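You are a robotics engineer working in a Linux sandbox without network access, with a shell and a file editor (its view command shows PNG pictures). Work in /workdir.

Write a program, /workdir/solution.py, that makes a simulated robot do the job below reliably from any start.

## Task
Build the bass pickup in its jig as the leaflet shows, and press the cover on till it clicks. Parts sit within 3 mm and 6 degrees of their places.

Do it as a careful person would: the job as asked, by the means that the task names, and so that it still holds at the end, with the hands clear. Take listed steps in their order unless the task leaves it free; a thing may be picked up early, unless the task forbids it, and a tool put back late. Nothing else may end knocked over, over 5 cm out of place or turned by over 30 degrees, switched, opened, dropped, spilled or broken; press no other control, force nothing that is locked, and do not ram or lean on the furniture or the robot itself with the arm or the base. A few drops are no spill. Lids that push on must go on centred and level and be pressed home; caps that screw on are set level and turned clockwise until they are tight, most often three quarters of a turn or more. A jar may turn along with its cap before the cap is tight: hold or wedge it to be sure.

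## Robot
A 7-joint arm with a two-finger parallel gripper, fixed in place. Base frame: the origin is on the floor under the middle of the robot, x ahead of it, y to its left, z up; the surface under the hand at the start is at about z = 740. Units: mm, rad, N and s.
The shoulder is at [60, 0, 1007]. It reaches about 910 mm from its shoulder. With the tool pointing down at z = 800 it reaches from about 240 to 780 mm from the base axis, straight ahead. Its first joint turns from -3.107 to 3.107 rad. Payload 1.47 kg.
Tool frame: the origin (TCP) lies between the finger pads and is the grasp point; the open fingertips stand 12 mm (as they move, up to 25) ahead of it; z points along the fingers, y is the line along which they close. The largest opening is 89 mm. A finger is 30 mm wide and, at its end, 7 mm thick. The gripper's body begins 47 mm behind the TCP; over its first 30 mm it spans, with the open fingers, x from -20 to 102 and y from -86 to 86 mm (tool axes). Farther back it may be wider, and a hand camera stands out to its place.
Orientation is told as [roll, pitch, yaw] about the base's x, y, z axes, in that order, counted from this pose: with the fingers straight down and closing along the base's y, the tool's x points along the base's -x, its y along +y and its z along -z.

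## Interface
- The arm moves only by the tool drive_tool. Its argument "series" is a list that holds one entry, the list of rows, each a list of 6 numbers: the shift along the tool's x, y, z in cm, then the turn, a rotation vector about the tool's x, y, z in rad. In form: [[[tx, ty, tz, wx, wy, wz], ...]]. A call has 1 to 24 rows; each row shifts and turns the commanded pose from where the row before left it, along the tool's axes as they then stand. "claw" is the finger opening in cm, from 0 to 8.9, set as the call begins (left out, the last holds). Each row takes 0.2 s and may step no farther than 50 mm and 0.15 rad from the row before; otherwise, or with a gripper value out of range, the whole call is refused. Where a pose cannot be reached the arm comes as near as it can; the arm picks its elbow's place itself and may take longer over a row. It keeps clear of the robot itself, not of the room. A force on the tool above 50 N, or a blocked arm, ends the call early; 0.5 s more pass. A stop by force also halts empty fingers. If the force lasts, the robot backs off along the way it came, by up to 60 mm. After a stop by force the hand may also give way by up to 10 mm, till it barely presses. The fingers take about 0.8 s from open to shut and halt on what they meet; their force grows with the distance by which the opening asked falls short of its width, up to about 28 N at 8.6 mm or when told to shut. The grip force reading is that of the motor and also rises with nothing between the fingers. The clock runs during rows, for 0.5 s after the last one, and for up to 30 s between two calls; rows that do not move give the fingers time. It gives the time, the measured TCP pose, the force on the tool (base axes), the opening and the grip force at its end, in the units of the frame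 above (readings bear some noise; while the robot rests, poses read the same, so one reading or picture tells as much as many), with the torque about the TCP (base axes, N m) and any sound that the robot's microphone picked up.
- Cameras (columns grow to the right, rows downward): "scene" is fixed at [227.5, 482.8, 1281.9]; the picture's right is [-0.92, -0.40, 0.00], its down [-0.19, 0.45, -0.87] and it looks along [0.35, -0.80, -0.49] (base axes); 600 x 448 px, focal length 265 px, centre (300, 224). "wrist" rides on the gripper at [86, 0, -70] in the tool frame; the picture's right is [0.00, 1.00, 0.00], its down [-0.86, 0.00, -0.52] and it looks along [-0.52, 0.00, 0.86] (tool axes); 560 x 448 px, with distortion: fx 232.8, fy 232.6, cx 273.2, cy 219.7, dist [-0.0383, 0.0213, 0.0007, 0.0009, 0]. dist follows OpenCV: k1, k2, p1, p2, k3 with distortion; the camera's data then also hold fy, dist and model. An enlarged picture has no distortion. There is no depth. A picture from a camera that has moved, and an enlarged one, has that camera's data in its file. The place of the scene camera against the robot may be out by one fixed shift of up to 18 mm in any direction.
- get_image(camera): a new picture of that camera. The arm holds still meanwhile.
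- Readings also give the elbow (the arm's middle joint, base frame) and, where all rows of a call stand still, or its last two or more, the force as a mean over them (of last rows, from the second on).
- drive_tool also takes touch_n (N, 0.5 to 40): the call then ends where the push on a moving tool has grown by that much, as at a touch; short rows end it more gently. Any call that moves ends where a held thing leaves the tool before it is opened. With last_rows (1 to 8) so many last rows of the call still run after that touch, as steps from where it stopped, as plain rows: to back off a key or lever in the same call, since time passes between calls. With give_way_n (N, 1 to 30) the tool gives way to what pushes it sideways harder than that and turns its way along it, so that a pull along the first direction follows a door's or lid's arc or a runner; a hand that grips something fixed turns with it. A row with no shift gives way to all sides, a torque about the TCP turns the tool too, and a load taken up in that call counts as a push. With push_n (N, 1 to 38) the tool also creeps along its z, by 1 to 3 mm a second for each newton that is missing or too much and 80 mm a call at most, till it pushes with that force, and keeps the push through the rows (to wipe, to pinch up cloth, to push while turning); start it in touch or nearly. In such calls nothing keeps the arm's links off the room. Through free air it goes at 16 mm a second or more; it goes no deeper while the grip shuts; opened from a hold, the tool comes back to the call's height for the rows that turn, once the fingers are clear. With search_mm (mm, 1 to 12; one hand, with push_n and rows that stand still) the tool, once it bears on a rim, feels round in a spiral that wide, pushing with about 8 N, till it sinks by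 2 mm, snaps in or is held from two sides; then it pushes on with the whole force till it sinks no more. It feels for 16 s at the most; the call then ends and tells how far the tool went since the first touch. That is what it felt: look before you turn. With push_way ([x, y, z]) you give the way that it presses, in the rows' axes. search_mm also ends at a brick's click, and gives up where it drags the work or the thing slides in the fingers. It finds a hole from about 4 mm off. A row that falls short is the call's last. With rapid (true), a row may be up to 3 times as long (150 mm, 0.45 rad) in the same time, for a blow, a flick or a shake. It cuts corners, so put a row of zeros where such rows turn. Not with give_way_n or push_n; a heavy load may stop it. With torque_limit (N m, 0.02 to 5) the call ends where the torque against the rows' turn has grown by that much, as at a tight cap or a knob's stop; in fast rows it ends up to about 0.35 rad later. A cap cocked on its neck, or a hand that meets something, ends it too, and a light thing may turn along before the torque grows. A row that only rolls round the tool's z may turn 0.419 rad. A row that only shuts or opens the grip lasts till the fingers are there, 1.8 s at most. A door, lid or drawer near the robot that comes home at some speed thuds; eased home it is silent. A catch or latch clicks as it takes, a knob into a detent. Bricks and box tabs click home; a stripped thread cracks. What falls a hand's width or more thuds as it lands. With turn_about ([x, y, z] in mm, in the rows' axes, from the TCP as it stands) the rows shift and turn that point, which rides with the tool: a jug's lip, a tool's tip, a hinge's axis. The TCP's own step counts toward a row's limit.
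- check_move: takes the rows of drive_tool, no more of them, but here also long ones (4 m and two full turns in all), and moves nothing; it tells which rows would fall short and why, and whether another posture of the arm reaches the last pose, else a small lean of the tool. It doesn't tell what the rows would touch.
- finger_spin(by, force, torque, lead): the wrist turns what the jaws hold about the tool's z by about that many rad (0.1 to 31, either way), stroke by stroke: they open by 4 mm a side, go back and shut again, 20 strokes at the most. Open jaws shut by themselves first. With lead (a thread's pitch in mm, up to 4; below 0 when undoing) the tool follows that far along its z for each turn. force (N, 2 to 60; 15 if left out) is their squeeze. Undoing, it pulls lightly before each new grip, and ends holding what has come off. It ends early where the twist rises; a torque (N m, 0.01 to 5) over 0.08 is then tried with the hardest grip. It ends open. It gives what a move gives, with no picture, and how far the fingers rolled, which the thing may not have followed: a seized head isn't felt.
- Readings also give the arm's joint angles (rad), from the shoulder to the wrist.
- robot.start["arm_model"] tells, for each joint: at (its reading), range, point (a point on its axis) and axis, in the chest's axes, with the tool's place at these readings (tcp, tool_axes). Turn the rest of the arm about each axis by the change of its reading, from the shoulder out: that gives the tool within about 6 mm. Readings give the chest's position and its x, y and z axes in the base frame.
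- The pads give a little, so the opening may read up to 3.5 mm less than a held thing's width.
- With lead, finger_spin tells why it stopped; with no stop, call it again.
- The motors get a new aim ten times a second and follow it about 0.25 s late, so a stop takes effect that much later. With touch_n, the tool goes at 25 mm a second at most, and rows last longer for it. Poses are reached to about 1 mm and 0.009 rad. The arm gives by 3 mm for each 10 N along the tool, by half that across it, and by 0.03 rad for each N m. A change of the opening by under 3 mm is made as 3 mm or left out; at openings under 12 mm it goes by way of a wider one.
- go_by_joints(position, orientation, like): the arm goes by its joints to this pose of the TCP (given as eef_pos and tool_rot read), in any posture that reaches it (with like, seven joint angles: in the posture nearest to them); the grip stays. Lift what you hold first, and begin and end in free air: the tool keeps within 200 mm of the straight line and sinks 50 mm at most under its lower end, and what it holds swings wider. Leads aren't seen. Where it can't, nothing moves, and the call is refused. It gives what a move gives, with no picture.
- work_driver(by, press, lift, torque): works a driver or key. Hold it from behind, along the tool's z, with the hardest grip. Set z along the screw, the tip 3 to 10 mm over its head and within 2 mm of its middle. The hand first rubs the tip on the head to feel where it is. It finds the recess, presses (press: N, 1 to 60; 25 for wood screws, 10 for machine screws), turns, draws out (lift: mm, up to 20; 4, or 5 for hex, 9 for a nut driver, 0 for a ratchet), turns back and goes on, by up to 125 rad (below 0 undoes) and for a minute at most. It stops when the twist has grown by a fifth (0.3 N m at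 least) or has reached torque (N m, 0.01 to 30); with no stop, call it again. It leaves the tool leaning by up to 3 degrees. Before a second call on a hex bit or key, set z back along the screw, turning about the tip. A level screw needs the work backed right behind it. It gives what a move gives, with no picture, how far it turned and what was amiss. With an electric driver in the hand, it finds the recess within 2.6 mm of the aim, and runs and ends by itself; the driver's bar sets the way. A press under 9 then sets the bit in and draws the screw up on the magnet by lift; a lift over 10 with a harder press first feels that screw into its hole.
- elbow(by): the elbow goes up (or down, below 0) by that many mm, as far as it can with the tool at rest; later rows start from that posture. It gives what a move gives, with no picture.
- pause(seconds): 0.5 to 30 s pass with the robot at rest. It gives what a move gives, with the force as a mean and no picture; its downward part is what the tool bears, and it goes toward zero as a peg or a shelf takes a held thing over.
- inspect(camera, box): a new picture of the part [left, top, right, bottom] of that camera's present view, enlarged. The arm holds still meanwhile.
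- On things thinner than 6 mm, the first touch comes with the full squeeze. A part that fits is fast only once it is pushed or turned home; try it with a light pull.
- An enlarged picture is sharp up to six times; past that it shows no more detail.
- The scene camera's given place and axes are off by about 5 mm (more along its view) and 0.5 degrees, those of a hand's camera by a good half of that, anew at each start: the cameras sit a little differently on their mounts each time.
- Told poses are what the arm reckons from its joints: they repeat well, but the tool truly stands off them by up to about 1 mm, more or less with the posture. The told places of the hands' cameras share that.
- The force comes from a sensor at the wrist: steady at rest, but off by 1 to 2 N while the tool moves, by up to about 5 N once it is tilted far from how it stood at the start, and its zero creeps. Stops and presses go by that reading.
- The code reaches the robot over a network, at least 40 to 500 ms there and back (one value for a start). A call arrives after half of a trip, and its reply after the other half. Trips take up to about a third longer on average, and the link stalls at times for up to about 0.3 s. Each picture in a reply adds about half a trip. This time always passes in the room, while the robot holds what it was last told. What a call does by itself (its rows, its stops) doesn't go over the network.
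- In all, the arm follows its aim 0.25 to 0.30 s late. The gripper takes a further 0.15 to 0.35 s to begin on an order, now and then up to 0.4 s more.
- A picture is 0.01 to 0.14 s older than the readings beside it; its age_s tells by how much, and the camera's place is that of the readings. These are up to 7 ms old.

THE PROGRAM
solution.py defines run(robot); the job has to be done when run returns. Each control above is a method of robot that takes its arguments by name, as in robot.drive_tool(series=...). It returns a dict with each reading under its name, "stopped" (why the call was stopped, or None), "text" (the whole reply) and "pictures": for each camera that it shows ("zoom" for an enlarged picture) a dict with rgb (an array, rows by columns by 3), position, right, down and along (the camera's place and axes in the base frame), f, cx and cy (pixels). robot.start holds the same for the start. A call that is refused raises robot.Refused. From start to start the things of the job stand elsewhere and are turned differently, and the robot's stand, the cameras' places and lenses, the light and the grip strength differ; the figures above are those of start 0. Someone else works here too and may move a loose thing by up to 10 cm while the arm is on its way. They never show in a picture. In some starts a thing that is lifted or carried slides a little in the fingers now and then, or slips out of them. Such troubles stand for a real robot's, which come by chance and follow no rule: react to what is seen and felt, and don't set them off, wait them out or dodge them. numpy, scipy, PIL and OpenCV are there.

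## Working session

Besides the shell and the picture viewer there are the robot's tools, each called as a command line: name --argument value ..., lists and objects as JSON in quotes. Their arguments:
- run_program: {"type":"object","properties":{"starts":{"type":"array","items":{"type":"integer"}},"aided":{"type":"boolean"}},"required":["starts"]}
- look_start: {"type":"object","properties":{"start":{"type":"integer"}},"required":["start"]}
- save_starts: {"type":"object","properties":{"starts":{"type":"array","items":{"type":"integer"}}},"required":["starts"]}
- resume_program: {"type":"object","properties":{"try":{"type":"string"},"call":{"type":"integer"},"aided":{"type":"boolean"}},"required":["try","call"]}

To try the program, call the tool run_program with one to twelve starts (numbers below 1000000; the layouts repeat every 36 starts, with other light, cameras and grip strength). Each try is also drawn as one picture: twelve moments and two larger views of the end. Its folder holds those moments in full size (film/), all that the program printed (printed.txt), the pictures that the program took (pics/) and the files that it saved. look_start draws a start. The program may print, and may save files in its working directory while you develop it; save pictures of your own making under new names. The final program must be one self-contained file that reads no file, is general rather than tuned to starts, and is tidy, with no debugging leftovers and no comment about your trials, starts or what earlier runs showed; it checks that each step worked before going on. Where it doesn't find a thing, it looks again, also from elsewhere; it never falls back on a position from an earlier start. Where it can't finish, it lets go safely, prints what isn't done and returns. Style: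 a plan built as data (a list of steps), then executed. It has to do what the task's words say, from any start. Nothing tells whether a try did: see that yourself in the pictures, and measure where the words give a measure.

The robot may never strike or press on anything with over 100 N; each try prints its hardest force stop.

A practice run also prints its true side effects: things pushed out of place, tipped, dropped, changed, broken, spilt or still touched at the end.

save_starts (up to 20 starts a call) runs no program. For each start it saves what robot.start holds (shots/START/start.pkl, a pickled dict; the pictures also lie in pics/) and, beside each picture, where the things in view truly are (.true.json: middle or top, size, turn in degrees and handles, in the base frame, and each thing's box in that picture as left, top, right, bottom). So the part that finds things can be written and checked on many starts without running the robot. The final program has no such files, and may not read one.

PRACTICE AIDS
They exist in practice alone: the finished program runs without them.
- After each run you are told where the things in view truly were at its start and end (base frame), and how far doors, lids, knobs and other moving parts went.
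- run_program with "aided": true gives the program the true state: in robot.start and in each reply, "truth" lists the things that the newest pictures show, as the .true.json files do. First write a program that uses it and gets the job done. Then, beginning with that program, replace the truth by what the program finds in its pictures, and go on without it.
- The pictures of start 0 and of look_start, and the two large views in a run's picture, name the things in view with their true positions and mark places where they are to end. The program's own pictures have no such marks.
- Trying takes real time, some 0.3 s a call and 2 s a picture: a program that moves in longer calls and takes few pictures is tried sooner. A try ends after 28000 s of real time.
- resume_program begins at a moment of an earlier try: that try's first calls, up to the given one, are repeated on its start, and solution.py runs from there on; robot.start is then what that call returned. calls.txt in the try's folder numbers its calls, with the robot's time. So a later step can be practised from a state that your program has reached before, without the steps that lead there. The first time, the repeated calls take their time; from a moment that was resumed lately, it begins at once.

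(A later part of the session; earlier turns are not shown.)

```bash
cd /workdir && cat src/10_frames.py src/20_shapes.py src/30_vision.py
```

```text
"""Builds the bass pickup in its jig, step by step as the leaflet shows.

Lengths are in mm, angles in rad, forces in N. A pose is a 4 x 4 matrix.
Every thing has its origin in the middle of its underside, with x along its length.
"""
import itertools
from contextlib import contextmanager, suppress
from dataclasses import dataclass, field

import cv2
import numpy as np
from scipy import ndimage
from scipy.optimize import least_squares
from scipy.spatial import KDTree
from scipy.spatial.transform import Rotation

UP = np.array([0.0, 0.0, 1.0])
FINGERS_DOWN = np.diag([-1.0, 1.0, -1.0, 1.0])
SHOULDER = np.array([60.0, 0.0, 1007.0])
BENCH = 740.0


class Trouble(Exception):
    """Something did not go as planned; the step may be tried again."""


# ---------------------------------------------------------------- poses

def frame(place=(0, 0, 0), turn=(0, 0, 0)):
    pose = np.eye(4)
    pose[:3, :3] = cv2.Rodrigues(np.array(turn, float))[0]
    pose[:3, 3] = place
    return pose


def inverse(pose):
    return np.linalg.inv(pose)


def apply(pose, points):
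    return np.asarray(points, float) @ pose[:3, :3].T + pose[:3, 3]


def turn_of(pose):
    return Rotation.from_matrix(pose[:3, :3]).as_rotvec()


def shifted(pose, by):
    return frame(by) @ pose


def unit(vectors):
    return vectors / np.maximum(np.linalg.norm(vectors, axis=-1, keepdims=True), 1e-9)


def turn_between(a, b):
    """The shortest rotation vector that takes direction a to direction b."""
    axis = np.cross(a, b)
    return unit(axis) * np.arctan2(np.linalg.norm(axis), np.dot(a, b))


def heading(pose):
    return np.arctan2(pose[1, 0], pose[0, 0])


def tilt(pose):
    """How far the pose's z axis is from upright, either end up."""
    return np.arccos(min(1.0, abs(pose[2, 2])))


def tool_pose(place, yaw, lean=(0, 0, 0)):
    return frame(place, lean) @ frame(turn=yaw * UP) @ FINGERS_DOWN


def yaw_and_lean(tool):
    lean = turn_between(-UP, tool[:3, 2])
    return heading(frame(turn=-lean) @ tool @ FINGERS_DOWN), lean


def bearing(place):
    return np.arctan2(place[1] - SHOULDER[1], place[0] - SHOULDER[0])


def twist(tool):
    """The tool's yaw against the arm's bearing. The last joint cannot pass twist 0."""
    return (yaw_and_lean(tool)[0] - bearing(tool[:3, 3])) % (2 * np.pi)


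def in_reach(tool):
    """Whether the arm takes this pose with some room to spare in stretch and twist."""
    to_flange = apply(tool, (0, 0, -247)) - SHOULDER
    along = to_flange @ tool[:3, 2]
    across = np.sqrt(to_flange @ to_flange - along ** 2)
    return 200 < np.hypot(across - 76, along) < 638 and abs(twist(tool) - np.pi) < np.pi - 0.4


# ---------------------------------------------------------------- shapes

PITCH = 19.0                                # between the poles of one row
ROW = 11.75                                 # from the pickup's middle to either row
PIN = 39.5                                  # from the pickup's middle to the pins
HOLES = PITCH * np.array([-1.5, -0.5, 0.5, 1.5])
PIN_WIDTH = 3.2
RECESS_FLOOR, PLATE_TOP, COLLAR_TOP, PIN_TOP, COIL_TOP = 2.0, 4.0, 10.0, 21.5, 23.0
JIG_FLOOR, FENCE_TOP = 16.0, 19.0
CORNERS = np.array(list(itertools.product((False, True), repeat=3)))


@dataclass(eq=False)
class Shape:
    size: tuple                 # length, width and height of the body
    colour: str
    edges: np.ndarray           # rows of: point, tangent, the normals of the two faces that meet, the side it shows from
    extras: list = field(default_factory=list)      # boxes (low, high) that stand out of the body
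    rolls: tuple = (0,)         # about its length, onto each side that it may have fallen on
    reversible: bool = False    # it is the same upside down
    round: bool = False
    hollow: bool = False
    vivid: float = 0.6          # how clearly its colour stands out from the bench at least

    def __post_init__(self):
        length, width, height = self.size
        self.middle = np.array([0, 0, height / 2])
        self.detail = np.count_nonzero(self.edges[:, 12] >= 0)      # how many edge points can show at once
        self.flips = [(1, 1, 1), (-1, -1, 1)] + [(1, -1, -1), (-1, 1, -1)] * self.reversible
        self.boxes = [((-length / 2, -width / 2, 0), (length / 2, width / 2, height)), *self.extras]
        self.skin = np.vstack([self.middle, *(box_skin(*box) for box in self.boxes)])
        if self.hollow:
            self.skin = self.skin[(np.abs(self.skin) > (length / 2 - 1, width / 2 - 1, height - 1)).any(1)]
        if self.round:
            radius = np.hypot(*self.skin[:, :2].T)
            self.skin[:, :2] *= np.minimum(1, width / 2 / np.maximum(radius, 1e-6))[:, None]


def box_skin(low, high, spacing=2.5):
    """Points all over the surface of a box."""
    ticks = [np.linspace(a, b, int((b - a) / spacing) + 2) for a, b in zip(low, high)]
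    points = np.stack(np.meshgrid(*ticks), -1).reshape(-1, 3)
    return points[(np.isclose(points, low) | np.isclose(points, high)).any(1)]


def straight(a, b, normal):
    """A piece of a plane contour, as rows of x, y and the outward normal."""
    count = max(3, int(np.linalg.norm(np.subtract(b, a)) / 3))
    share = (np.arange(count)[:, None] + 0.5) / count
    return np.hstack([np.multiply(a, 1 - share) + np.multiply(b, share), np.tile(normal, (count, 1))])


def arc(x, y, radius, count, start=0.0, span=2 * np.pi):
    angles = start + span * (np.arange(count) + 0.5) / count
    normals = np.column_stack([np.cos(angles), np.sin(angles)])
    return np.hstack([(x, y) + radius * normals, normals])


def four_fold(*quarter):
    """A contour's first quarter with its three mirror images."""
    return np.vstack([np.vstack(quarter) * (sx, sy, sx, sy) for sx in (1, -1) for sy in (1, -1)])


def oblong(a, b, corner=0.0):
    pieces = [straight((0, b), (a - corner, b), (0, 1))]
    if corner < b:
        pieces.append(straight((a, 0), (a, b - corner), (1, 0)))
    if corner:
        pieces.append(arc(a - corner, b - corner, corner, int(corner * 0.7), span=np.pi / 2))
    return four_fold(*pieces)


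def rim(contour, z, face=1.0, slope=0.0):
    """A contour as an edge at height z, between its wall and a face that looks up (1), down (-1)
    or is not to be told from the ground behind it (0). A slope makes that face a chamfer."""
    x, y, nx, ny = contour.T
    zero = np.zeros_like(x)
    other = unit(np.column_stack([slope * nx, slope * ny, zero + face]))
    return np.column_stack([x, y, zero + z, -ny, nx, zero, nx, ny, zero, other, zero])


def prism(contour, top, bottom=0.0):
    return np.vstack([rim(contour, top), rim(contour, bottom, -1)])


def uprights(a, b, top):
    """The four upright edges of a box."""
    return [(sx * a, sy * b, z, 0, 0, 1, sx, 0, 0, 0, sy, 0, 0) for sx, sy, z in
            itertools.product((1, -1), (1, -1), np.linspace(1.5, top - 1.5, 3))]


def marks(contours, z, face=1.0):
    """Edges within a face, which show only from that side."""
    return rim(np.vstack(contours), z, face) + face * np.eye(13)[12]


def step(contour, *heights):
    """The edges of a low wall, which show only from above and where the wall faces the camera."""
    return np.vstack([rim(contour, z, 0) + np.eye(13)[12] for z in heights])


def pole_edges(radius, length, chamfer):
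    flank = [(0, side * radius, z, 0, 0, 1, 1, 0, 0, 1, 0, 0, 0)
             for side in (1, -1) for z in np.linspace(2, length - 2, 16)]
    end, shoulder = arc(0, 0, radius - chamfer, 24), arc(0, 0, radius, 24)
    ends = np.vstack([rim(end, length), rim(end, 0, -1)])
    ends[:, 6:9] = 0
    return np.vstack([flank, ends, rim(shoulder, length - chamfer, 1, 1), rim(shoulder, chamfer, -1, 1)])


def grid(xs, ys):
    return list(itertools.product(xs, ys))


COIL_HOLES = [arc(x, 0, 5.15, 16) for x in HOLES] + [arc(x, 0, 2.1, 10) for x in (-PIN, PIN)]
COVER_HOLES = [arc(x, y, 5.6, 16) for x, y in grid(HOLES, (-ROW, ROW))]
SHAPES = {
    "jig": Shape(
        (149, 83, JIG_FLOOR), "grey",
        np.vstack([
            rim(oblong(74.3, 41.3), JIG_FLOOR - 0.2),
            rim(four_fold(arc(66.2, 28, 4.2, 12)), JIG_FLOOR + 0.2),
            step(four_fold(straight((50.5, 0), (50.5, 26), (-1, 0)), straight((56, 0), (56, 27), (1, 0)),
                           straight((21, 27.5), (49, 27.5), (0, -1)), straight((21, 33), (50, 33), (0, 1)),
                           straight((20, 28), (20, 32.5), (-1, 0))), JIG_FLOOR, FENCE_TOP)]),
        [((x[0], y[0], JIG_FLOOR), (x[1], y[1], FENCE_TOP)) for x, y in
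         grid(((20, 56), (-56, -20)), ((27.5, 33), (-33, -27.5))) + grid(((50.5, 56), (-56, -50.5)), [(-33, 33)])]),
    "plate": Shape(
        (100, 54, PLATE_TOP), "red",
        np.vstack([
            prism(oblong(50, 27, 5.2), PLATE_TOP),
            marks([four_fold(arc(PIN, ROW, 3.2, 16))], COLLAR_TOP),
            marks([four_fold(arc(PIN, ROW, 0.6, 6))], PIN_TOP)]),
        [((x - 2, y - 2, PLATE_TOP), (x + 2, y + 2, PIN_TOP)) for x, y in grid((-PIN, PIN), (-ROW, ROW))],
        rolls=(0, np.pi)),
    "magnet": Shape(
        (72, 12, 8), "grey", np.vstack([prism(oblong(35.9, 5.9), 7.9), uprights(35.9, 5.9, 7.9)]),
        rolls=(0, np.pi / 2), reversible=True, vivid=0.8),
    "coil": Shape(
        (90.5, 22.5, 13), "grey",
        np.vstack([prism(oblong(45.25, 11.25, 11.25), 13), marks(COIL_HOLES, 13), marks(COIL_HOLES, 0, -1)]),
        rolls=(0, np.pi / 2), reversible=True),
    "cover": Shape(
        (98.5, 52.5, 22), "grey",
        np.vstack([prism(oblong(49.25, 26.25, 6.25), 22), marks(COVER_HOLES, 22),
                   marks(COVER_HOLES, 20, -1)[::2], marks([oblong(47.25, 24.25, 4.25)], 0, -1)]),
        rolls=(0, np.pi, np.pi / 2, -np.pi / 2), hollow=True),
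    "pole": Shape((9.5, 9.5, 22.7), "grey", pole_edges(4.75, 22.7, 1.0), reversible=True, round=True, vivid=0.96),
    "stand": Shape((152, 84, 17), "wood", prism(oblong(75.7, 41.7), 16.8)),
    "rest": Shape((80, 28, 10), "wood", prism(oblong(39.7, 13.7), 9.8)),
}


@dataclass(eq=False)
class Thing:
    kind: str
    pose: np.ndarray
    placed: bool = False

    @property
    def shape(self):
        return SHAPES[self.kind]

    @property
    def centre(self):
        return apply(self.pose, self.shape.middle)

    def skin(self):
        return apply(self.pose, self.shape.skin)

    def boxes(self):
        return [(self.pose, *box) for box in self.shape.boxes]

    def attitude(self):
        """The pose of its middle with the axes renamed so that z is nearest to upright, and its size along them."""
        axes, size = self.pose[:3, :3], np.array(self.shape.size)
        if self.shape.round and tilt(self.pose) > 1.1:
            side = unit(np.cross(UP, axes[:, 2]))
            axes, size = np.column_stack([axes[:, 2], side, np.cross(axes[:, 2], side)]), size[::-1]
        elif not self.shape.round and abs(axes[2, 1]) > abs(axes[2, 2]):
            axes, size = axes[:, (0, 2, 1)] * (1, -1, 1), size[[0, 2, 1]]
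        pose = frame(self.centre)
        pose[:3, :3] = axes if axes[2, 2] > 0 else axes * (1, -1, -1)
        return pose, size

    def toppled(self):
        """The same thing, fallen upright about its lowest edge."""
        skin = self.skin()
        pivot = skin[skin[:, 2] < skin[:, 2].min() + 0.5].mean(0)
        return Thing(self.kind, frame((*pivot[:2], BENCH), turn_between(self.pose[:3, 2], UP)) @ frame(-pivot) @ self.pose)

    def levelled(self):
        """The same thing, turned about its middle onto its nearest side."""
        turn = turn_between(self.attitude()[0][:3, 2], UP)
        return Thing(self.kind, frame(self.centre, turn) @ frame(-self.centre) @ self.pose)


def boxes_of(things):
    return [box for thing in things for box in thing.boxes()]


def corners(boxes):
    return np.vstack([apply(pose, np.where(CORNERS, high, low)) for pose, low, high in boxes])


def box_distance(points, boxes):
    """From each point to the nearest of the boxes (pose, low, high); below 0 inside."""
    nearest = np.full(len(points), np.inf)
    for pose, low, high in boxes:
        local = (points - pose[:3, 3]) @ pose[:3, :3]
        beyond = np.maximum(low - local, local - high)
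        distance = np.linalg.norm(np.maximum(beyond, 0), axis=1) + np.minimum(beyond.max(1), 0)
        nearest = np.minimum(nearest, distance)
    return nearest


def on_top(places, boxes, below=np.inf):
    """The places (x, y) with the height of the bench or of the highest box there that ends below that height."""
    heights = np.full(len(places), BENCH)
    for box in boxes:
        top = corners([box])[:, 2].max()
        if top < below:
            under = box_distance(np.column_stack([places, np.full(len(places), top - 1.5)]), [box]) < -1
            heights[under] = np.maximum(heights[under], top)
    return np.column_stack([places, heights])


def fingertip(opening):
    """How far the fingertips stand ahead of the TCP. The fingers swing on 55 mm links."""
    return np.sqrt(55.0 ** 2 - (opening / 2 - 9.0) ** 2) - 29.9


def finger_boxes(tool, opening, shut=None):
    """Both fingers, with all the room that they sweep between the two openings."""
    shut = opening if shut is None else shut
    tip, inner, outer = max(fingertip(opening), fingertip(shut)), shut / 2, opening / 2
    boxes = []
    for mirror in (tool, tool @ frame(turn=np.pi * UP)):
        boxes += [(mirror, (-15, inner, -60), (15, outer + 7, tip)),
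                  (mirror, (-9, inner + 2, -60), (9, outer + 14, tip - 7.5)),
                  (mirror, (-18, inner + 2, -60), (18, outer + 27, tip - 45))]
    return boxes


def lowest(boxes):
    return corners(boxes)[:, 2].min()


def body_boxes(tool):
    """The gripper's body, its camera and the wrist."""
    return [(tool, (-22, -72, -80), (22, 72, -45)),
            (tool, (-56, -60, -160), (40, 60, -75)),
            (tool, (20, -25, -110), (106, 25, -56)),
            (tool, (-55, -55, -300), (55, 55, -150))]


# ---------------------------------------------------------------- pictures

DIRECTIONS = 12
LEVEL = (20, 20, 0.05, 0.002, 0.002, 0.3)       # how far a fit may shift and turn a thing
ANYHOW = (10, 10, 10, 0.2, 0.2, 0.2)


def camera_pose(picture):
    axes = np.column_stack([picture["right"], picture["down"], picture["along"]])
    return frame(picture["position"], Rotation.from_matrix(axes).as_rotvec())


@dataclass
class Camera:
    """What is known of the hand camera."""
    mount: np.ndarray                   # its pose in the tool frame
    bench_tint: np.ndarray = None       # the bench's colour as it sees it


class View:
    """An enlarged picture of the hand camera, with the pose of the tool that took it."""

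    def __init__(self, picture, tool, opening, camera):
        self.rgb, self.tool, self.camera = picture["rgb"], tool, camera
        self.focus, self.axis = picture["f"], np.array([picture["cx"], picture["cy"]])
        self.limit = np.array(self.rgb.shape[1::-1]) - 1
        self.fingers = finger_boxes(tool, opening)
        self.smooth = cv2.GaussianBlur(self.rgb.astype(np.float32), (0, 0), 0.8)
        grain = np.median(np.linalg.norm(self.smooth[2:] - self.smooth[:-2], axis=2)) / 2
        self.faint = max(1.0, 2.5 * grain)      # grey levels per pixel that still count as an edge
        self.maps = {}

    @property
    def pose(self):
        return self.tool @ self.camera.mount

    @property
    def eye(self):
        return self.pose[:3, 3]

    def project(self, points):
        pose = self.pose
        local = (points - pose[:3, 3]) @ pose[:3, :3]
        return self.axis + self.focus * local[..., :2] / np.maximum(local[..., 2:], 1.0)

    def inside(self, pixels, margin=0):
        return ((pixels >= margin) & (pixels <= self.limit - margin)).all(-1)

    def sample(self, image, pixels, *layer):
        u, v = np.moveaxis(np.clip(np.rint(pixels), 0, self.limit).astype(int), -1, 0)
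        return image[(*layer, v, u)]

    def scale(self, place):
        """Pixels per mm at that place."""
        return self.focus / np.linalg.norm(place - self.eye)

    def hidden(self, points, boxes):
        """Which points lie behind one of the boxes."""
        hidden = np.zeros(points.shape[:-1], bool)
        u, v = np.moveaxis(self.project(points), -1, 0).copy()
        for (pose, low, high), (left, top), (right, bottom) in self.in_sight(boxes):
            near = (u > left) & (u < right) & (v > top) & (v < bottom)
            eye = (self.eye - pose[:3, 3]) @ pose[:3, :3]
            way = pose[:3, :3].T @ (points[near] - self.eye).T + 1e-9
            a, b = (low - eye)[:, None] / way, (high - eye)[:, None] / way
            enter, leave = np.minimum(a, b).max(0), np.maximum(a, b).min(0)
            hidden[near] |= (enter < leave) & (leave > 0) & (enter < 0.992)
        return hidden

    def in_sight(self, boxes):
        """The boxes that show in the picture, each with its least and greatest pixel."""
        pixels = self.project(corners(boxes)).reshape(-1, 8, 2) if boxes else ()
        return [(box, ends.min(0), ends.max(0)) for box, ends in zip(boxes, pixels)
                if (ends.max(0) > 0).all() and (ends.min(0) < self.limit).all()]

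    def tint(self):
        """Log red and log blue over green, which shade hardly changes."""
        log = np.log(cv2.GaussianBlur(self.smooth, (0, 0), 1.0) + 8)
        return log[..., ::2] - log[..., 1:2]

    def mask(self, colour):
        if colour not in self.maps:
            red, blue = np.moveaxis(self.tint() - self.camera.bench_tint, -1, 0)
            wood = (red > 0.16) & (blue < -0.13) & (red < 0.3 - 0.8 * blue)
            plate = (red > 0.45) & ~wood
            grey = (red + 0.6 * blue > 0.085) & ~wood & ~plate
            other = wood | plate | grey
            self.maps.update(wood=wood, red=plate, grey=grey, other=other, bench=~other)
        return self.maps[colour]

    def edge_map(self, reach):
        """For each direction, how plain an edge across it lies within reach pixels."""
        if reach not in self.maps:
            gx, gy = (cv2.Sobel(self.smooth, -1, *order, scale=1 / 8) for order in ((1, 0), (0, 1)))
            xx, xy, yy = (cv2.GaussianBlur((a * b).sum(2), (0, 0), 0.8) for a, b in ((gx, gx), (gx, gy), (gy, gy)))
            strength = np.sqrt(np.hypot(xx - yy, 2 * xy))
            plain = np.clip((strength - 0.5 * self.faint) / (strength + 1.5 * self.faint), 0, 1)
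            plain *= (strength / np.maximum(cv2.dilate(strength, np.ones((3, 3))), 1e-6)) ** 2
            doubled = np.arctan2(2 * xy, xx - yy)
            disc = cv2.getStructuringElement(cv2.MORPH_ELLIPSE, (2 * reach + 1,) * 2)
            layers = []
            for angle in np.arange(DIRECTIONS) * 2 * np.pi / DIRECTIONS:
                layer = cv2.dilate(plain * np.maximum(np.cos(doubled - angle), 0) ** 3, disc)
                layers.append(np.uint8(255 * cv2.GaussianBlur(layer, (0, 0), 0.3 + reach / 2)))
            self.maps[reach] = np.array(layers)
        return self.maps[reach]

    def outline(self, shape, poses, thin=1):
        """The shape's edge points at these poses: places, pixels, normals in the picture, and which face the camera."""
        edges, axes, origins = shape.edges[::thin], poses[:, :3, :3], poses[:, None, :3, 3]
        if shape.round:
            side = unit(np.cross(axes[..., 2], self.eye - origins[:, 0]))
            axes = np.stack([np.cross(side, axes[..., 2]), side, axes[..., 2]], -1)
        points, tangents, wall, face = (edges[:, i:i + 3] @ axes.transpose(0, 2, 1) for i in (0, 3, 6, 9))
        points = points + origins
        pixels = self.project(points)
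        along = unit(self.project(points + 0.1 * tangents) - pixels)
        to_eye = unit(self.eye - points)
        facing = np.maximum((wall * to_eye).sum(-1), (face * to_eye).sum(-1)) > 0.12
        facing &= (edges[:, 12] == 0) | (edges[:, 12] * (axes[:, None, :, 2] * to_eye).sum(-1) > 0.12)
        return points, pixels, along[..., ::-1] * (-1, 1), facing & self.inside(pixels, 4)

    def nearest_edges(self, pixels, normals, spread):
        """For each pixel, the way along its normal to the likeliest edge, and how plain that is."""
        steps = np.arange(-int(2.5 * spread) - 2, int(2.5 * spread) + 2.1, 0.5)
        across = pixels[:, None] + steps[:, None] * normals[:, None]
        along = normals[:, None, ::-1] * (-1, 1)
        colours = sum(cv2.remap(self.smooth, np.float32(across + k * along), None, cv2.INTER_LINEAR,
                                borderMode=cv2.BORDER_REPLICATE) for k in (-1.5, 0, 1.5)) / 3
        slope = np.linalg.norm(colours[:, 4:] - colours[:, :-4], axis=2) / 2
        before, here, after = slope[:, :-2], slope[:, 1:-1], slope[:, 2:]
        plain = np.clip((here - 0.5 * self.faint) / (here + 1.5 * self.faint), 0, 1) * (here >= before) * (here > after)
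        rows, best = np.arange(len(pixels)), (plain * np.exp(-0.5 * (steps[3:-3] / spread) ** 2)).argmax(1)
        before, here, after = before[rows, best], here[rows, best], after[rows, best]
        between = np.clip(0.25 * (before - after) / np.minimum(before - 2 * here + after, -1e-6), -0.5, 0.5)
        return steps[3:-3][best] + between, plain[rows, best]


def rate(shape, poses, view, tolerance, boxes=()):
    """For many poses at once, how much of the shape's outline has an edge within the tolerance (mm)."""
    edges = view.edge_map(max(1, round(tolerance * view.scale(poses[0, :3, 3]))))
    found, sought = [], []
    for first in range(0, len(poses), 4000):
        points, pixels, normals, shown = view.outline(shape, poses[first:first + 4000], max(1, shape.detail // 70))
        shown &= ~view.hidden(points, boxes)
        direction = np.rint(np.arctan2(normals[..., 1], normals[..., 0]) / np.pi * DIRECTIONS).astype(int)
        found.extend((view.sample(edges, pixels, direction % DIRECTIONS) * shown).sum(1) / 255)
        sought.extend(shown.sum(1))
    return found / np.maximum(sought, max(1, 0.6 * max(sought)))


def pulls(shape, pose, view, spread, boxes, axes):
    """For each point of the outline that shows: how it moves across itself as the shape shifts along and turns about
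    the axes, how far off its edge lies, what weight that has, and whether the edge counts as found."""
    points, pixels, normals, shown = (a[0] for a in view.outline(shape, pose[None]))
    shown &= ~view.hidden(points, boxes)
    if not shown.any():
        return np.empty((0, 9))
    points, pixels, normals = points[shown], pixels[shown], normals[shown]
    centre = apply(pose, shape.middle)
    scale = view.scale(centre)
    width = max(1.2, spread * scale)
    ways, plain = view.nearest_edges(pixels, normals, width)
    by_shift = np.column_stack([((view.project(points + 0.01 * a) - pixels) * normals).sum(1) * 100 for a in axes.T])
    weights = plain / (1 + (1.5 * ways / width) ** 2) ** 2 / width
    found = np.clip(3 * plain - 0.5, 0, 1) * np.exp(-0.5 * (ways / max(1.0, 0.2 * scale)) ** 2)
    return np.column_stack([by_shift, np.cross((points - centre) @ axes, by_shift), ways, weights, found])


def fit(shape, pose, views, slack, search=1.5, boxes=(), axes=None):
    """Draws the shape onto the edges within about search mm. The slack tells how far it is likely to
    shift along and turn about the axes. Gives the pose and the share of the outline that was found."""
    axes = np.eye(3) if axes is None else axes[:3, :3]
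    stiffness = np.diag(1 / np.square(slack))
    start, centre, change = pose, apply(pose, shape.middle), np.zeros(6)
    screens = {view: [box for box, _, _ in view.in_sight([*view.fingers, *boxes])] for view in views}
    for spread in search * 0.65 ** np.arange(9):
        rows = np.vstack([pulls(shape, pose, view, spread, screens[view], axes) for view in views])
        if len(rows) < 8:
            return start, 0.0
        slopes, (ways, weights, found) = rows[:, :6], rows[:, 6:].T
        change += np.linalg.solve(stiffness + slopes.T @ (slopes * weights[:, None]),
                                  slopes.T @ (ways * weights) - stiffness @ change)
        pose = frame(centre + axes @ change[:3], axes @ change[3:]) @ frame(-centre) @ start
    return pose, found.sum() / max(len(found), 0.25 * shape.detail * len(views))


def variations(pose, about, **ranges):
    """The pose, shifted along (x, y, z) and turned about (rx, ry, rz) the axes of another in every combination."""
    steps = np.array(list(itertools.product(*(ranges.get(k, [0.0]) for k in ("x", "y", "z", "rx", "ry", "rz")))))
    moves = np.tile(np.eye(4), (len(steps), 1, 1))
    moves[:, :3, 3], moves[:, :3, :3] = steps[:, :3], Rotation.from_rotvec(steps[:, 3:]).as_matrix()
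    return about @ moves @ inverse(about) @ pose


def span(limit, spacing):
    return spacing * np.arange(-round(limit / spacing), round(limit / spacing) + 1)


def ranked(fits):
    return sorted(fits, key=lambda f: -f[1])


def best_fits(shape, poses, view, slack, tolerance, boxes=(), axes=None, tries=3):
    """Rates the poses and fits the best few that differ. Gives those fits, the best first."""
    rating = rate(shape, poses, view, tolerance, boxes)
    ends = np.array([[-shape.size[0] / 2, 0, 0, 1], [shape.size[0] / 2, 0, 0, 1], [0, 0, shape.size[2], 1]])
    ends = (poses @ (ends * (not shape.round, 1, 1, 1)).T).reshape(len(poses), -1)
    fits = []
    for _ in range(min(tries, len(poses))):
        best = rating.argmax()
        fits.append(fit(shape, poses[best], [view], slack, tolerance, boxes, axes))
        rating[np.abs(ends - ends[best]).max(1) < 2 * tolerance] = -1
    return ranked(fits)
```

```bash
cd /workdir && cat src/35_finding.py src/40_hand.py src/50_calibration.py
```

```text
# ---------------------------------------------------------------- finding things

CELL = 2.0
CELLS = np.stack(np.meshgrid(np.arange(220, 960, CELL), np.arange(-540, 540, CELL), indexing="ij"), -1)
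PLAIN, LIKELY = 0.8, 0.62       # shares of the outline


def turns(rolls=(0,), pitches=(0,), yaws=(0,)):
    return Rotation.from_euler("xyz", list(itertools.product(rolls, pitches, yaws))).as_matrix()


def resting(shape, places, axes):
    """Poses with each of the axes, with the shape's middle over each of the places and its lowest point level with it."""
    origins = -axes @ shape.middle
    origins[:, 2] = -(axes[:, 2] @ shape.skin.T).min(1)
    poses = np.tile(np.eye(4), (len(places), len(axes), 1, 1))
    poses[..., :3, :3], poses[..., :3, 3] = axes, origins + np.array(places)[:, None]
    return poses.reshape(-1, 4, 4)


def around(place, reach, spacing):
    return np.array(grid(span(reach, spacing), span(reach, spacing))) + place[:2]


def gap_under(thing, boxes):
    skin = thing.skin()
    return (skin - on_top(skin[:, :2], boxes, thing.centre[2]))[:, 2].min()


def can_rest(thing, boxes):
    """Whether the thing is neither in the air nor inside something. A pole that leans needs something to lean on."""
    nearest, height = box_distance(thing.skin(), boxes).min(), thing.skin()[:, 2].min() - BENCH
    propped = not thing.shape.round or tilt(thing.attitude()[0]) < 0.1 or nearest < 2
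    return propped and nearest > -3.5 and height > -5 and min(nearest, abs(height)) < (3 if thing.shape.round else 12)


def plainer(usual, other):
    """The usual fit, unless the other is clearly better."""
    return other if other[1] > usual[1] + 0.08 else usual


def settle(thing, views, boxes):
    """Pictures tell little about distance and slight tilts, so a thing that nearly rests or is nearly level is taken to be so."""
    def dropped(guess, slack):
        gap, ray = gap_under(guess, boxes), guess.centre - views[0].eye
        pose, share = fit(guess.shape, shifted(guess.pose, -gap * (abs(gap) < 6) * ray / ray[2]), views, slack, 0.8, boxes)
        return pose, share * can_rest(Thing(guess.kind, pose), boxes)

    leaning = dropped(thing, (3, 3, 0.3, 0.03, 0.03, 0.05))
    if tilt(thing.attitude()[0]) > (0.15 if thing.shape.round else 0.055):
        return leaning
    level = dropped(thing.levelled(), LEVEL)
    return level if thing.shape.round else plainer(level, leaning)


def agreement(thing, views, boxes):
    """How well the thing fits the views on average, allowing for the arm's small error in each."""
    return np.mean([fit(thing.shape, thing.pose, [view], (1, 1, 1, 0.01, 0.01, 0.01), 0.8, boxes)[1] for view in views])


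def search(kind, places, axes, view, boxes, patience=1):
    """Fits of a thing that rests on one of the places with one of the axes, the best first."""
    shape = SHAPES[kind]
    tries = min(60, 3 + patience * len(places) * len(axes) // 8000)
    fits = best_fits(shape, resting(shape, places, axes), view, ANYHOW, 1.5 if shape.round else 2.5, boxes, tries=tries)
    return ranked(settle(Thing(kind, pose), [view], boxes) for pose, _ in fits[:2 + tries // 6])


def sweep(kind, places, view, boxes):
    """Fits of a thing that stands, lies or leans any way round on one of the places, the best first."""
    shape, fits = SHAPES[kind], []
    if shape.round:
        ways = [turns(), turns((0,), (np.pi / 2,), span(1.5, 0.17))]
        ways += [turns((0,), (0.25, 0.5, 0.75, 1.0, 1.3), span(3.0, 0.33))] * (len(places) < 500)
        return ranked(found for axes in ways for found in search(kind, places, axes, view, boxes, 4))
    for roll in shape.rolls:
        found = search(kind, places, turns((roll,), (0,), span(np.pi / 2, 0.06)), view, boxes, 4)
        fits += found + [locate(Thing(kind, pose), view, boxes) for pose, share in found[:1 if roll else 4] if share > 0.25]
        if ranked(fits)[0][1] > PLAIN:
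            break
    return ranked(fits)


def confirm(thing, views, boxes):
    """The one pose near the thing's that fits all the views best, and how well."""
    poses = [thing.pose, *(locate(thing, view, boxes)[0] for view in views[1:])]
    fits = [Thing(thing.kind, fit(thing.shape, pose, views, ANYHOW, 2.0, boxes)[0]) for pose in poses]
    pose, share = ranked(settle(fitted, views, boxes) for fitted in fits)[0]
    return pose, share and agreement(Thing(thing.kind, pose), views, boxes)


def locate(thing, view, boxes, may_lean=True):
    """Fits a thing near its present pose: level, unless it fits clearly better leaning or on another side."""
    shape, level = thing.shape, thing.levelled()
    guesses = variations(shifted(level.pose, -gap_under(level, boxes) * UP), frame(thing.centre),
                         x=span(4, 1), y=span(4, 1), rz=span(0.08, 0.027))
    pose, share = best_fits(shape, guesses, view, LEVEL, 1.3, boxes, tries=2)[0]
    if share > PLAIN or not may_lean:
        return pose, share
    low = thing.skin()[:, 2].min()
    floors = (low, max(BENCH, low - 15)) if low > BENCH + 6 and not shape.round else (low,)
    places = [(*place, z) for place in around(thing.centre, 10, 2 if shape.round else 3) for z in floors]
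    as_it_was = settle(Thing(thing.kind, fit(shape, thing.pose, [view], ANYHOW, 2.5, boxes)[0]), [view], boxes)
    if shape.round:
        return plainer((pose, share), ranked([as_it_was, *sweep(thing.kind, places, view, boxes)])[0])
    yaws = heading(pose) + span(0.1, 0.05)
    leaning = turns(np.arctan2(pose[2, 1], pose[2, 2]) + span(0.5, 0.1), span(0.28, 0.07), yaws)
    best = plainer((pose, share), ranked([as_it_was, *search(thing.kind, places, leaning, view, boxes)])[0])
    for roll in shape.rolls:
        if best[1] < PLAIN:
            best = plainer(best, search(thing.kind, places, turns((roll,), (0,), yaws), view, boxes)[0])
    return best


class Ground:
    """The bench as seen from above, put together from several views."""

    def __init__(self, views, known=()):
        self.views, self.known = views, []
        self.open = [np.ones(view.rgb.shape[:2], np.uint8) for view in views]     # pixels that no known thing covers
        self.unseen = self.shows(10, "bench", "other").sum(0) < 0.9
        for thing in known:
            self.add(thing)

    def add(self, thing):
        self.known.append(thing)
        for view, pixels in zip(self.views, self.open):
            for pose, low, high in thing.boxes():
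                outline = view.project(corners([(pose, np.subtract(low, (2, 2, 0)), np.add(high, (2, 2, 1)))]))
                cv2.fillConvexPoly(pixels, cv2.convexHull(np.int32(np.rint(outline))), 0)

    def shows(self, height, *colours):
        """For each colour and cell, the share of the views that show it at that height over the bench."""
        counts, seen = np.zeros((len(colours), *CELLS.shape[:2]), np.float32), 0
        cells = np.array(grid((0, 50), (0, 50)))
        places = np.column_stack([CELLS[0, 0] + CELL * cells[:, ::-1], np.full(4, BENCH + height)])
        for view, pixels in zip(self.views, self.open):
            local = apply(inverse(view.pose), places)
            warp = cv2.getPerspectiveTransform(np.float32(cells), np.float32(view.axis + view.focus * local[:, :2] / local[:, 2:]))
            layers = [cv2.warpPerspective(np.float32(layer), warp, CELLS.shape[1::-1], flags=cv2.WARP_INVERSE_MAP | cv2.INTER_LINEAR)
                      for layer in (pixels, *(pixels * view.mask(colour) for colour in colours))]
            seen, counts = seen + layers[0], counts + layers[1:]
        return counts / np.maximum(seen, 0.9)

    def guesses(self, kind, count, least, barred=False):
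        """Level poses where the kind's colour has about its outline, outside the barred cells, the best first."""
        shape = SHAPES[kind]
        half = np.array(shape.size[:2]) / 2
        inner, outer = self.shows(shape.size[2], shape.colour, "other") ** 2
        outer = np.maximum(outer, ndimage.binary_dilation(self.unseen, iterations=6))
        ticks = span(np.hypot(*half) + 7, CELL)
        offsets = np.stack(np.meshgrid(ticks, ticks, indexing="ij"), -1)
        yaws, scores = [0.0] if shape.round else np.arange(0, np.pi, 0.1), []
        for yaw in yaws:
            local = offsets @ frame(turn=yaw * UP)[:2, :2]
            beyond = np.linalg.norm(local, axis=2) - half[0] if shape.round else (np.abs(local) - half).max(2)
            body, ring = np.float32(beyond < -1), np.float32(abs(beyond - 4.5) < 2.5)
            scores.append(cv2.filter2D(inner, -1, body / body.sum()) - 0.8 * cv2.filter2D(outer, -1, ring / ring.sum()))
        score, way = np.where(barred, 0, np.max(scores, 0)), np.argmax(scores, 0)
        for _ in range(count):
            best = np.unravel_index(score.argmax(), score.shape)
            if score[best] < least:
                return
            yield Thing(kind, frame((*CELLS[best], BENCH), yaws[way[best]] * UP))
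            score[np.linalg.norm(CELLS - CELLS[best], axis=2) < max(half[1], 8)] = 0

    def best_views(self, thing):
        """The two nearest of the views that show most of the thing."""
        shares = {view: view.inside(view.project(thing.skin()[::5]), 4).mean() for view in self.views}
        views = sorted(self.views, key=lambda view: 0.2 / view.scale(thing.centre) - shares[view])
        return [view for view in views[:2] if shares[view] > 0.3]

    def find(self, kind, count, anywhere=False):
        """Adds up to that many things of the kind, if they are plain to see. What reaches out of sight,
        like the leaflet with its drawings, is passed over unless they may be anywhere."""
        shape = SHAPES[kind]
        for thing in self.guesses(kind, count + 3, shape.vivid, not anywhere and self.unknown()[1]) if count else ():
            same = [other for other in self.known if other.kind == kind]
            views = self.best_views(thing)
            if count and views and box_distance(thing.centre[None], boxes_of(same))[0] > 3:
                may_lean = shape.colour != "wood" and not shape.round
                thing.pose, share = ranked(locate(thing, view, boxes_of(self.known), may_lean) for view in views)[0]
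                note("guess", views[0], [thing], share)
                if share > (0.45 if shape.round else 0.7):
                    self.add(thing)
                    count -= 1

    def unknown(self):
        """Numbers for the patches that are neither bench nor known, and the cells of those that reach out of sight."""
        other = np.maximum(*(self.shows(height, "other")[0] for height in (6, 18))) > 0.6
        patches, _ = ndimage.label(ndimage.binary_opening(other, np.ones((2, 2))) | self.unseen, np.ones((3, 3)))
        return patches, np.isin(patches, patches[self.unseen])

    def remainder(self):
        """The cells of large unknown things or out of sight, and those of each small unknown thing."""
        patches, endless = self.unknown()
        areas = np.bincount(patches.ravel()) * CELL ** 2
        large = endless | (patches > 0) & (areas[patches] > 9000)
        return large, [patches == i for i in np.argsort(-areas) if i and areas[i] > 30 and not large[patches == i].any()]


# ---------------------------------------------------------------- the arm

TRAVEL = BENCH + 100.0      # at this height the TCP and what it holds pass over everything on the bench


class Hand:
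    """The arm with its gripper and its camera."""

    def __init__(self, robot):
        self.robot = robot
        self.rise = 0.0         # added to the told height, so that the bench is felt at BENCH
        self.latched = False    # a snap has been heard, and no pop since
        self.read(robot.start)
        picture = robot.start["pictures"]["wrist"]
        self.told_mount = inverse(self.pose) @ camera_pose(picture)
        self.camera = Camera(self.told_mount)
        self.focus, self.axis = picture["f"], np.array([picture["cx"], picture["cy"]])
        self.picture_size = np.array(picture["rgb"].shape[1::-1])

    def read(self, reply):
        self.reply, self.opening = reply, reply["opening"]
        turn = Rotation.from_euler("xyz", reply["tool_rot"]).as_rotvec()
        self.pose = frame(reply["eef_pos"] + self.rise * UP, turn) @ FINGERS_DOWN
        self.force = np.array(reply.get("mean force", reply["wrist_force"]))
        heard = str(reply.get("heard"))
        self.latched = (self.latched or "snap" in heard) and "pop" not in heard

    @property
    def place(self):
        return self.pose[:3, 3]

    def drive(self, rows, **options):
        """Runs the rows and tells why they were cut short, if they were."""
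        for first in range(0, len(rows), 24):
            try:
                self.read(self.robot.drive_tool(series=[np.array(rows[first:first + 24]).tolist()], **options))
            except self.robot.Refused as reason:
                raise Trouble(f"a move was refused: {reason}") from reason
            if self.reply["stopped"]:
                break
        return self.reply["stopped"]

    def rows_through(self, goals, stride):
        """Rows along straight lines, turning the way round that the last joint allows."""
        wound = np.pi - self.reply["joint angles"][6]
        twists = [wound + (twist(self.pose) - wound + np.pi) % (2 * np.pi) - np.pi, *map(twist, goals)]
        corners = [np.r_[pose[:3, 3], turn + bearing(pose[:3, 3]), yaw_and_lean(pose)[1]]
                   for pose, turn in zip([self.pose, *goals], twists)]
        poses = [self.pose]
        for a, b in zip(corners, corners[1:]):
            count = int(max(np.linalg.norm((b - a)[:3]) / stride, (abs(b - a)[3] + np.linalg.norm((b - a)[4:])) / 0.14)) + 1
            poses += [tool_pose(p[:3], p[3], p[4:]) for p in np.linspace(a, b, count + 1)[1:]]
        return [np.r_[move[:3, 3] / 10, turn_of(move)] for move in (inverse(a) @ b for a, b in zip(poses, poses[1:]))]

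    def go(self, *goals, stride=40.0, within=2.0, **options):
        """Moves through free air and checks that it has arrived."""
        for _ in range(3):
            stopped = self.drive([*self.rows_through(goals, stride), np.zeros(6)], **options)
            if stopped and ("left the tool" not in stopped or self.has_shut()):
                raise Trouble(f"the arm was stopped: {stopped}")
            miss = inverse(goals[-1]) @ self.pose
            if np.linalg.norm(miss[:3, 3]) < within and np.linalg.norm(turn_of(miss)) < within / 100:
                return
            say("miss", miss[:3, 3], turn_of(miss), self.reply["joint angles"], self.reply["text"][:200])
            goals = goals[-1:]
        raise Trouble("the arm does not get there")

    def has_shut(self):
        """Gives the fingers time, and tells whether they have shut on nothing."""
        self.drive([np.zeros(6)] * 3)
        return self.opening < 2

    def cross(self, goal, height, **options):
        """Up to that height, across and down."""
        stops = []
        if np.linalg.norm((goal - self.pose)[:2]) > 8 or goal[:3, 2] @ self.pose[:3, 2] < 0.85:
            stops = [shifted(pose, (height - pose[2, 3]) * UP) for pose in (self.pose, goal) if pose[2, 3] < height - 2]
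        self.go(*stops, goal, **options)

    def travel(self, goal, **options):
        """Crosses over with empty fingers. The arm's readings shift with its posture, so it keeps to one kind of posture."""
        self.cross(goal, TRAVEL, **options)
        if abs(self.reply["joint angles"][2]) > 1.2 and tilt(goal) < 0.4:
            say("unwind", self.reply["joint angles"])
            self.unwind(shifted(goal, max(0, BENCH + 200 - goal[2, 3]) * UP))
            self.go(goal, **options)
            say("unwound", self.reply["joint angles"])

    def unwind(self, goal):
        """Goes high above the bench to the goal, into the posture with the elbow up and the upper arm unrolled."""
        self.lift(max(0, goal[2, 3] - self.place[2]))
        posture = [bearing(goal[:3, 3]), 0.3, 0, 1.8, 0, 1.2, np.pi - twist(goal)]
        angles = Rotation.from_matrix((goal @ FINGERS_DOWN)[:3, :3]).as_euler("xyz")
        with suppress(self.robot.Refused):
            self.read(self.robot.go_by_joints(position=goal[:3, 3].tolist(), orientation=angles.tolist(), like=posture))

    def lift(self, height):
        """Goes straight up, as far as the arm can."""
        top = self.place[2] + height
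        for _ in range(2):
            if top - self.place[2] > 3:
                self.shift((top - self.place[2]) * UP, stride=10 + height / 8)

    def shift(self, by, stride=10.0, **options):
        """Shifts the commanded pose, which keeps a fine setting as it is."""
        count = int(np.linalg.norm(by) / stride) + 1
        return self.drive([np.r_[by @ self.pose[:3, :3] / count / 10, 0, 0, 0]] * count + [np.zeros(6)], **options)

    def touch(self, by, force=3.0):
        """Creeps on until it touches something, and tells whether it did."""
        return bool(self.shift(by, stride=max(1.5, np.linalg.norm(by) / 22), touch_n=force))

    def feel(self, place, yaw, opening, push=0):
        """Touches that place with the fingertips, tells how much higher it is, and may then push on it."""
        aim = tool_pose(place + fingertip(opening) * UP, yaw)
        self.travel(shifted(aim, 16 * UP), claw=opening / 10)
        touched = self.touch(aim[:3, 3] - 8 * UP - self.place)
        higher = self.place[2] - aim[2, 3]
        say("press", round(higher, 2), self.force, (self.place - aim[:3, 3])[:2])
        if touched and push:
            self.drive([np.zeros(6)] * 6, push_n=push)
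            say("push", push, round(self.place[2] - aim[2, 3], 2), self.force, self.latched)
        self.lift(aim[2, 3] + max(16, higher + 8) - self.place[2])
        return higher

    def grip(self, opening):
        self.drive([np.zeros(6)] * 2, claw=np.clip(opening, 0, 89) / 10)

    def picture(self, centre, width):
        """An enlarged picture about that pixel."""
        half = self.picture_size / self.picture_size[0] * np.clip(width, 94, self.picture_size[0]) / 2
        centre = np.clip(centre, half, self.picture_size - half)
        box = np.rint([*(centre - half), *(centre + half)]).astype(int).tolist()
        return View(self.robot.inspect(camera="wrist", box=box)["pictures"]["zoom"], self.pose, self.opening, self.camera)

    def look(self, points, margin=8.0):
        """An enlarged picture that shows the points with a margin (mm) around them."""
        local = apply(inverse(self.pose @ self.camera.mount), points)
        pixels = self.axis + self.focus * local[:, :2] / local[:, 2:]
        extent = np.ptp(pixels, axis=0) + 2 * margin * self.focus / local[:, 2].mean()
        return self.picture((pixels.min(0) + pixels.max(0)) / 2, (extent / self.picture_size).max() * self.picture_size[0])


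# ---------------------------------------------------------------- the camera's true seat

def calibrate(hand, jig):
    """Looks at the jig from several sides to find out how the camera sits on the gripper."""
    spots = np.array([(x, y, JIG_FLOOR) for x, y in grid((-60, 60), (-35, 35))])
    sights = []
    for yaw, back, side, height in ((0.5, 0, 0, 75), (1.0, 0, 0, 75), (1.5, 0, 0, 75),
                                    (0.5, 50, 40, 170), (0.5, -30, -50, 120)):
        hand.travel(tool_pose(jig.centre + height * UP, yaw * np.pi) @ frame((back, side, 0)))
        view = hand.look(jig.skin(), 15)
        guesses = variations(jig.pose, jig.pose, x=span(18, 2), y=span(18, 2), z=span(15, 3), rz=span(0.09, 0.03))
        pose, share = best_fits(jig.shape, guesses, view, ANYHOW, 2.0)[0]
        note("calibration", view, [Thing("jig", pose)], share)
        if share > 0.7:
            sights.append((view, view.project(apply(pose, spots))))
    if len(sights) < 4:
        raise Trouble("the jig is not plain enough to set the camera by")

    def trial(change):
        hand.camera.mount = hand.told_mount @ frame(change[:3], change[3:6] / 200)
        return jig.pose @ frame((*change[6:8], 0), (0, 0, change[8] / 60))

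    def misses(change):
        places = apply(trial(change), spots)
        return np.concatenate([0.02 * change[:6], *((view.project(places) - pixels).ravel() / view.scale(jig.centre)
                                                    for view, pixels in sights)])

    result = least_squares(misses, np.zeros(9), loss="soft_l1", f_scale=0.3)
    jig.pose = trial(result.x)
    say("calibration", result.x.round(2), np.abs(result.fun[6:]).reshape(-1, 8).max(1).round(2))


def feel_height(hand, jig):
    """Touches the jig's floor, so that heights as seen and as felt agree."""
    higher = hand.feel(apply(jig.pose, JIG_FLOOR * UP), np.pi / 2, 0)
    if abs(higher) > 6:
        raise Trouble("the jig is not as high as it looks")
    hand.rise -= higher
    hand.camera.mount = shifted(hand.camera.mount, -higher * UP)
    say("rise", hand.rise)
    hand.shift(30 * UP)


def set_up(hand, ground):
    """Finds the jig, with its y axis toward the robot, and sets the camera by it."""
    jig = next(ground.guesses("jig", 1, 0.4), None)
    if jig is None:
        raise Trouble("the jig is not to be seen")
    calibrate(hand, jig)
    feel_height(hand, jig)
    return jig
```

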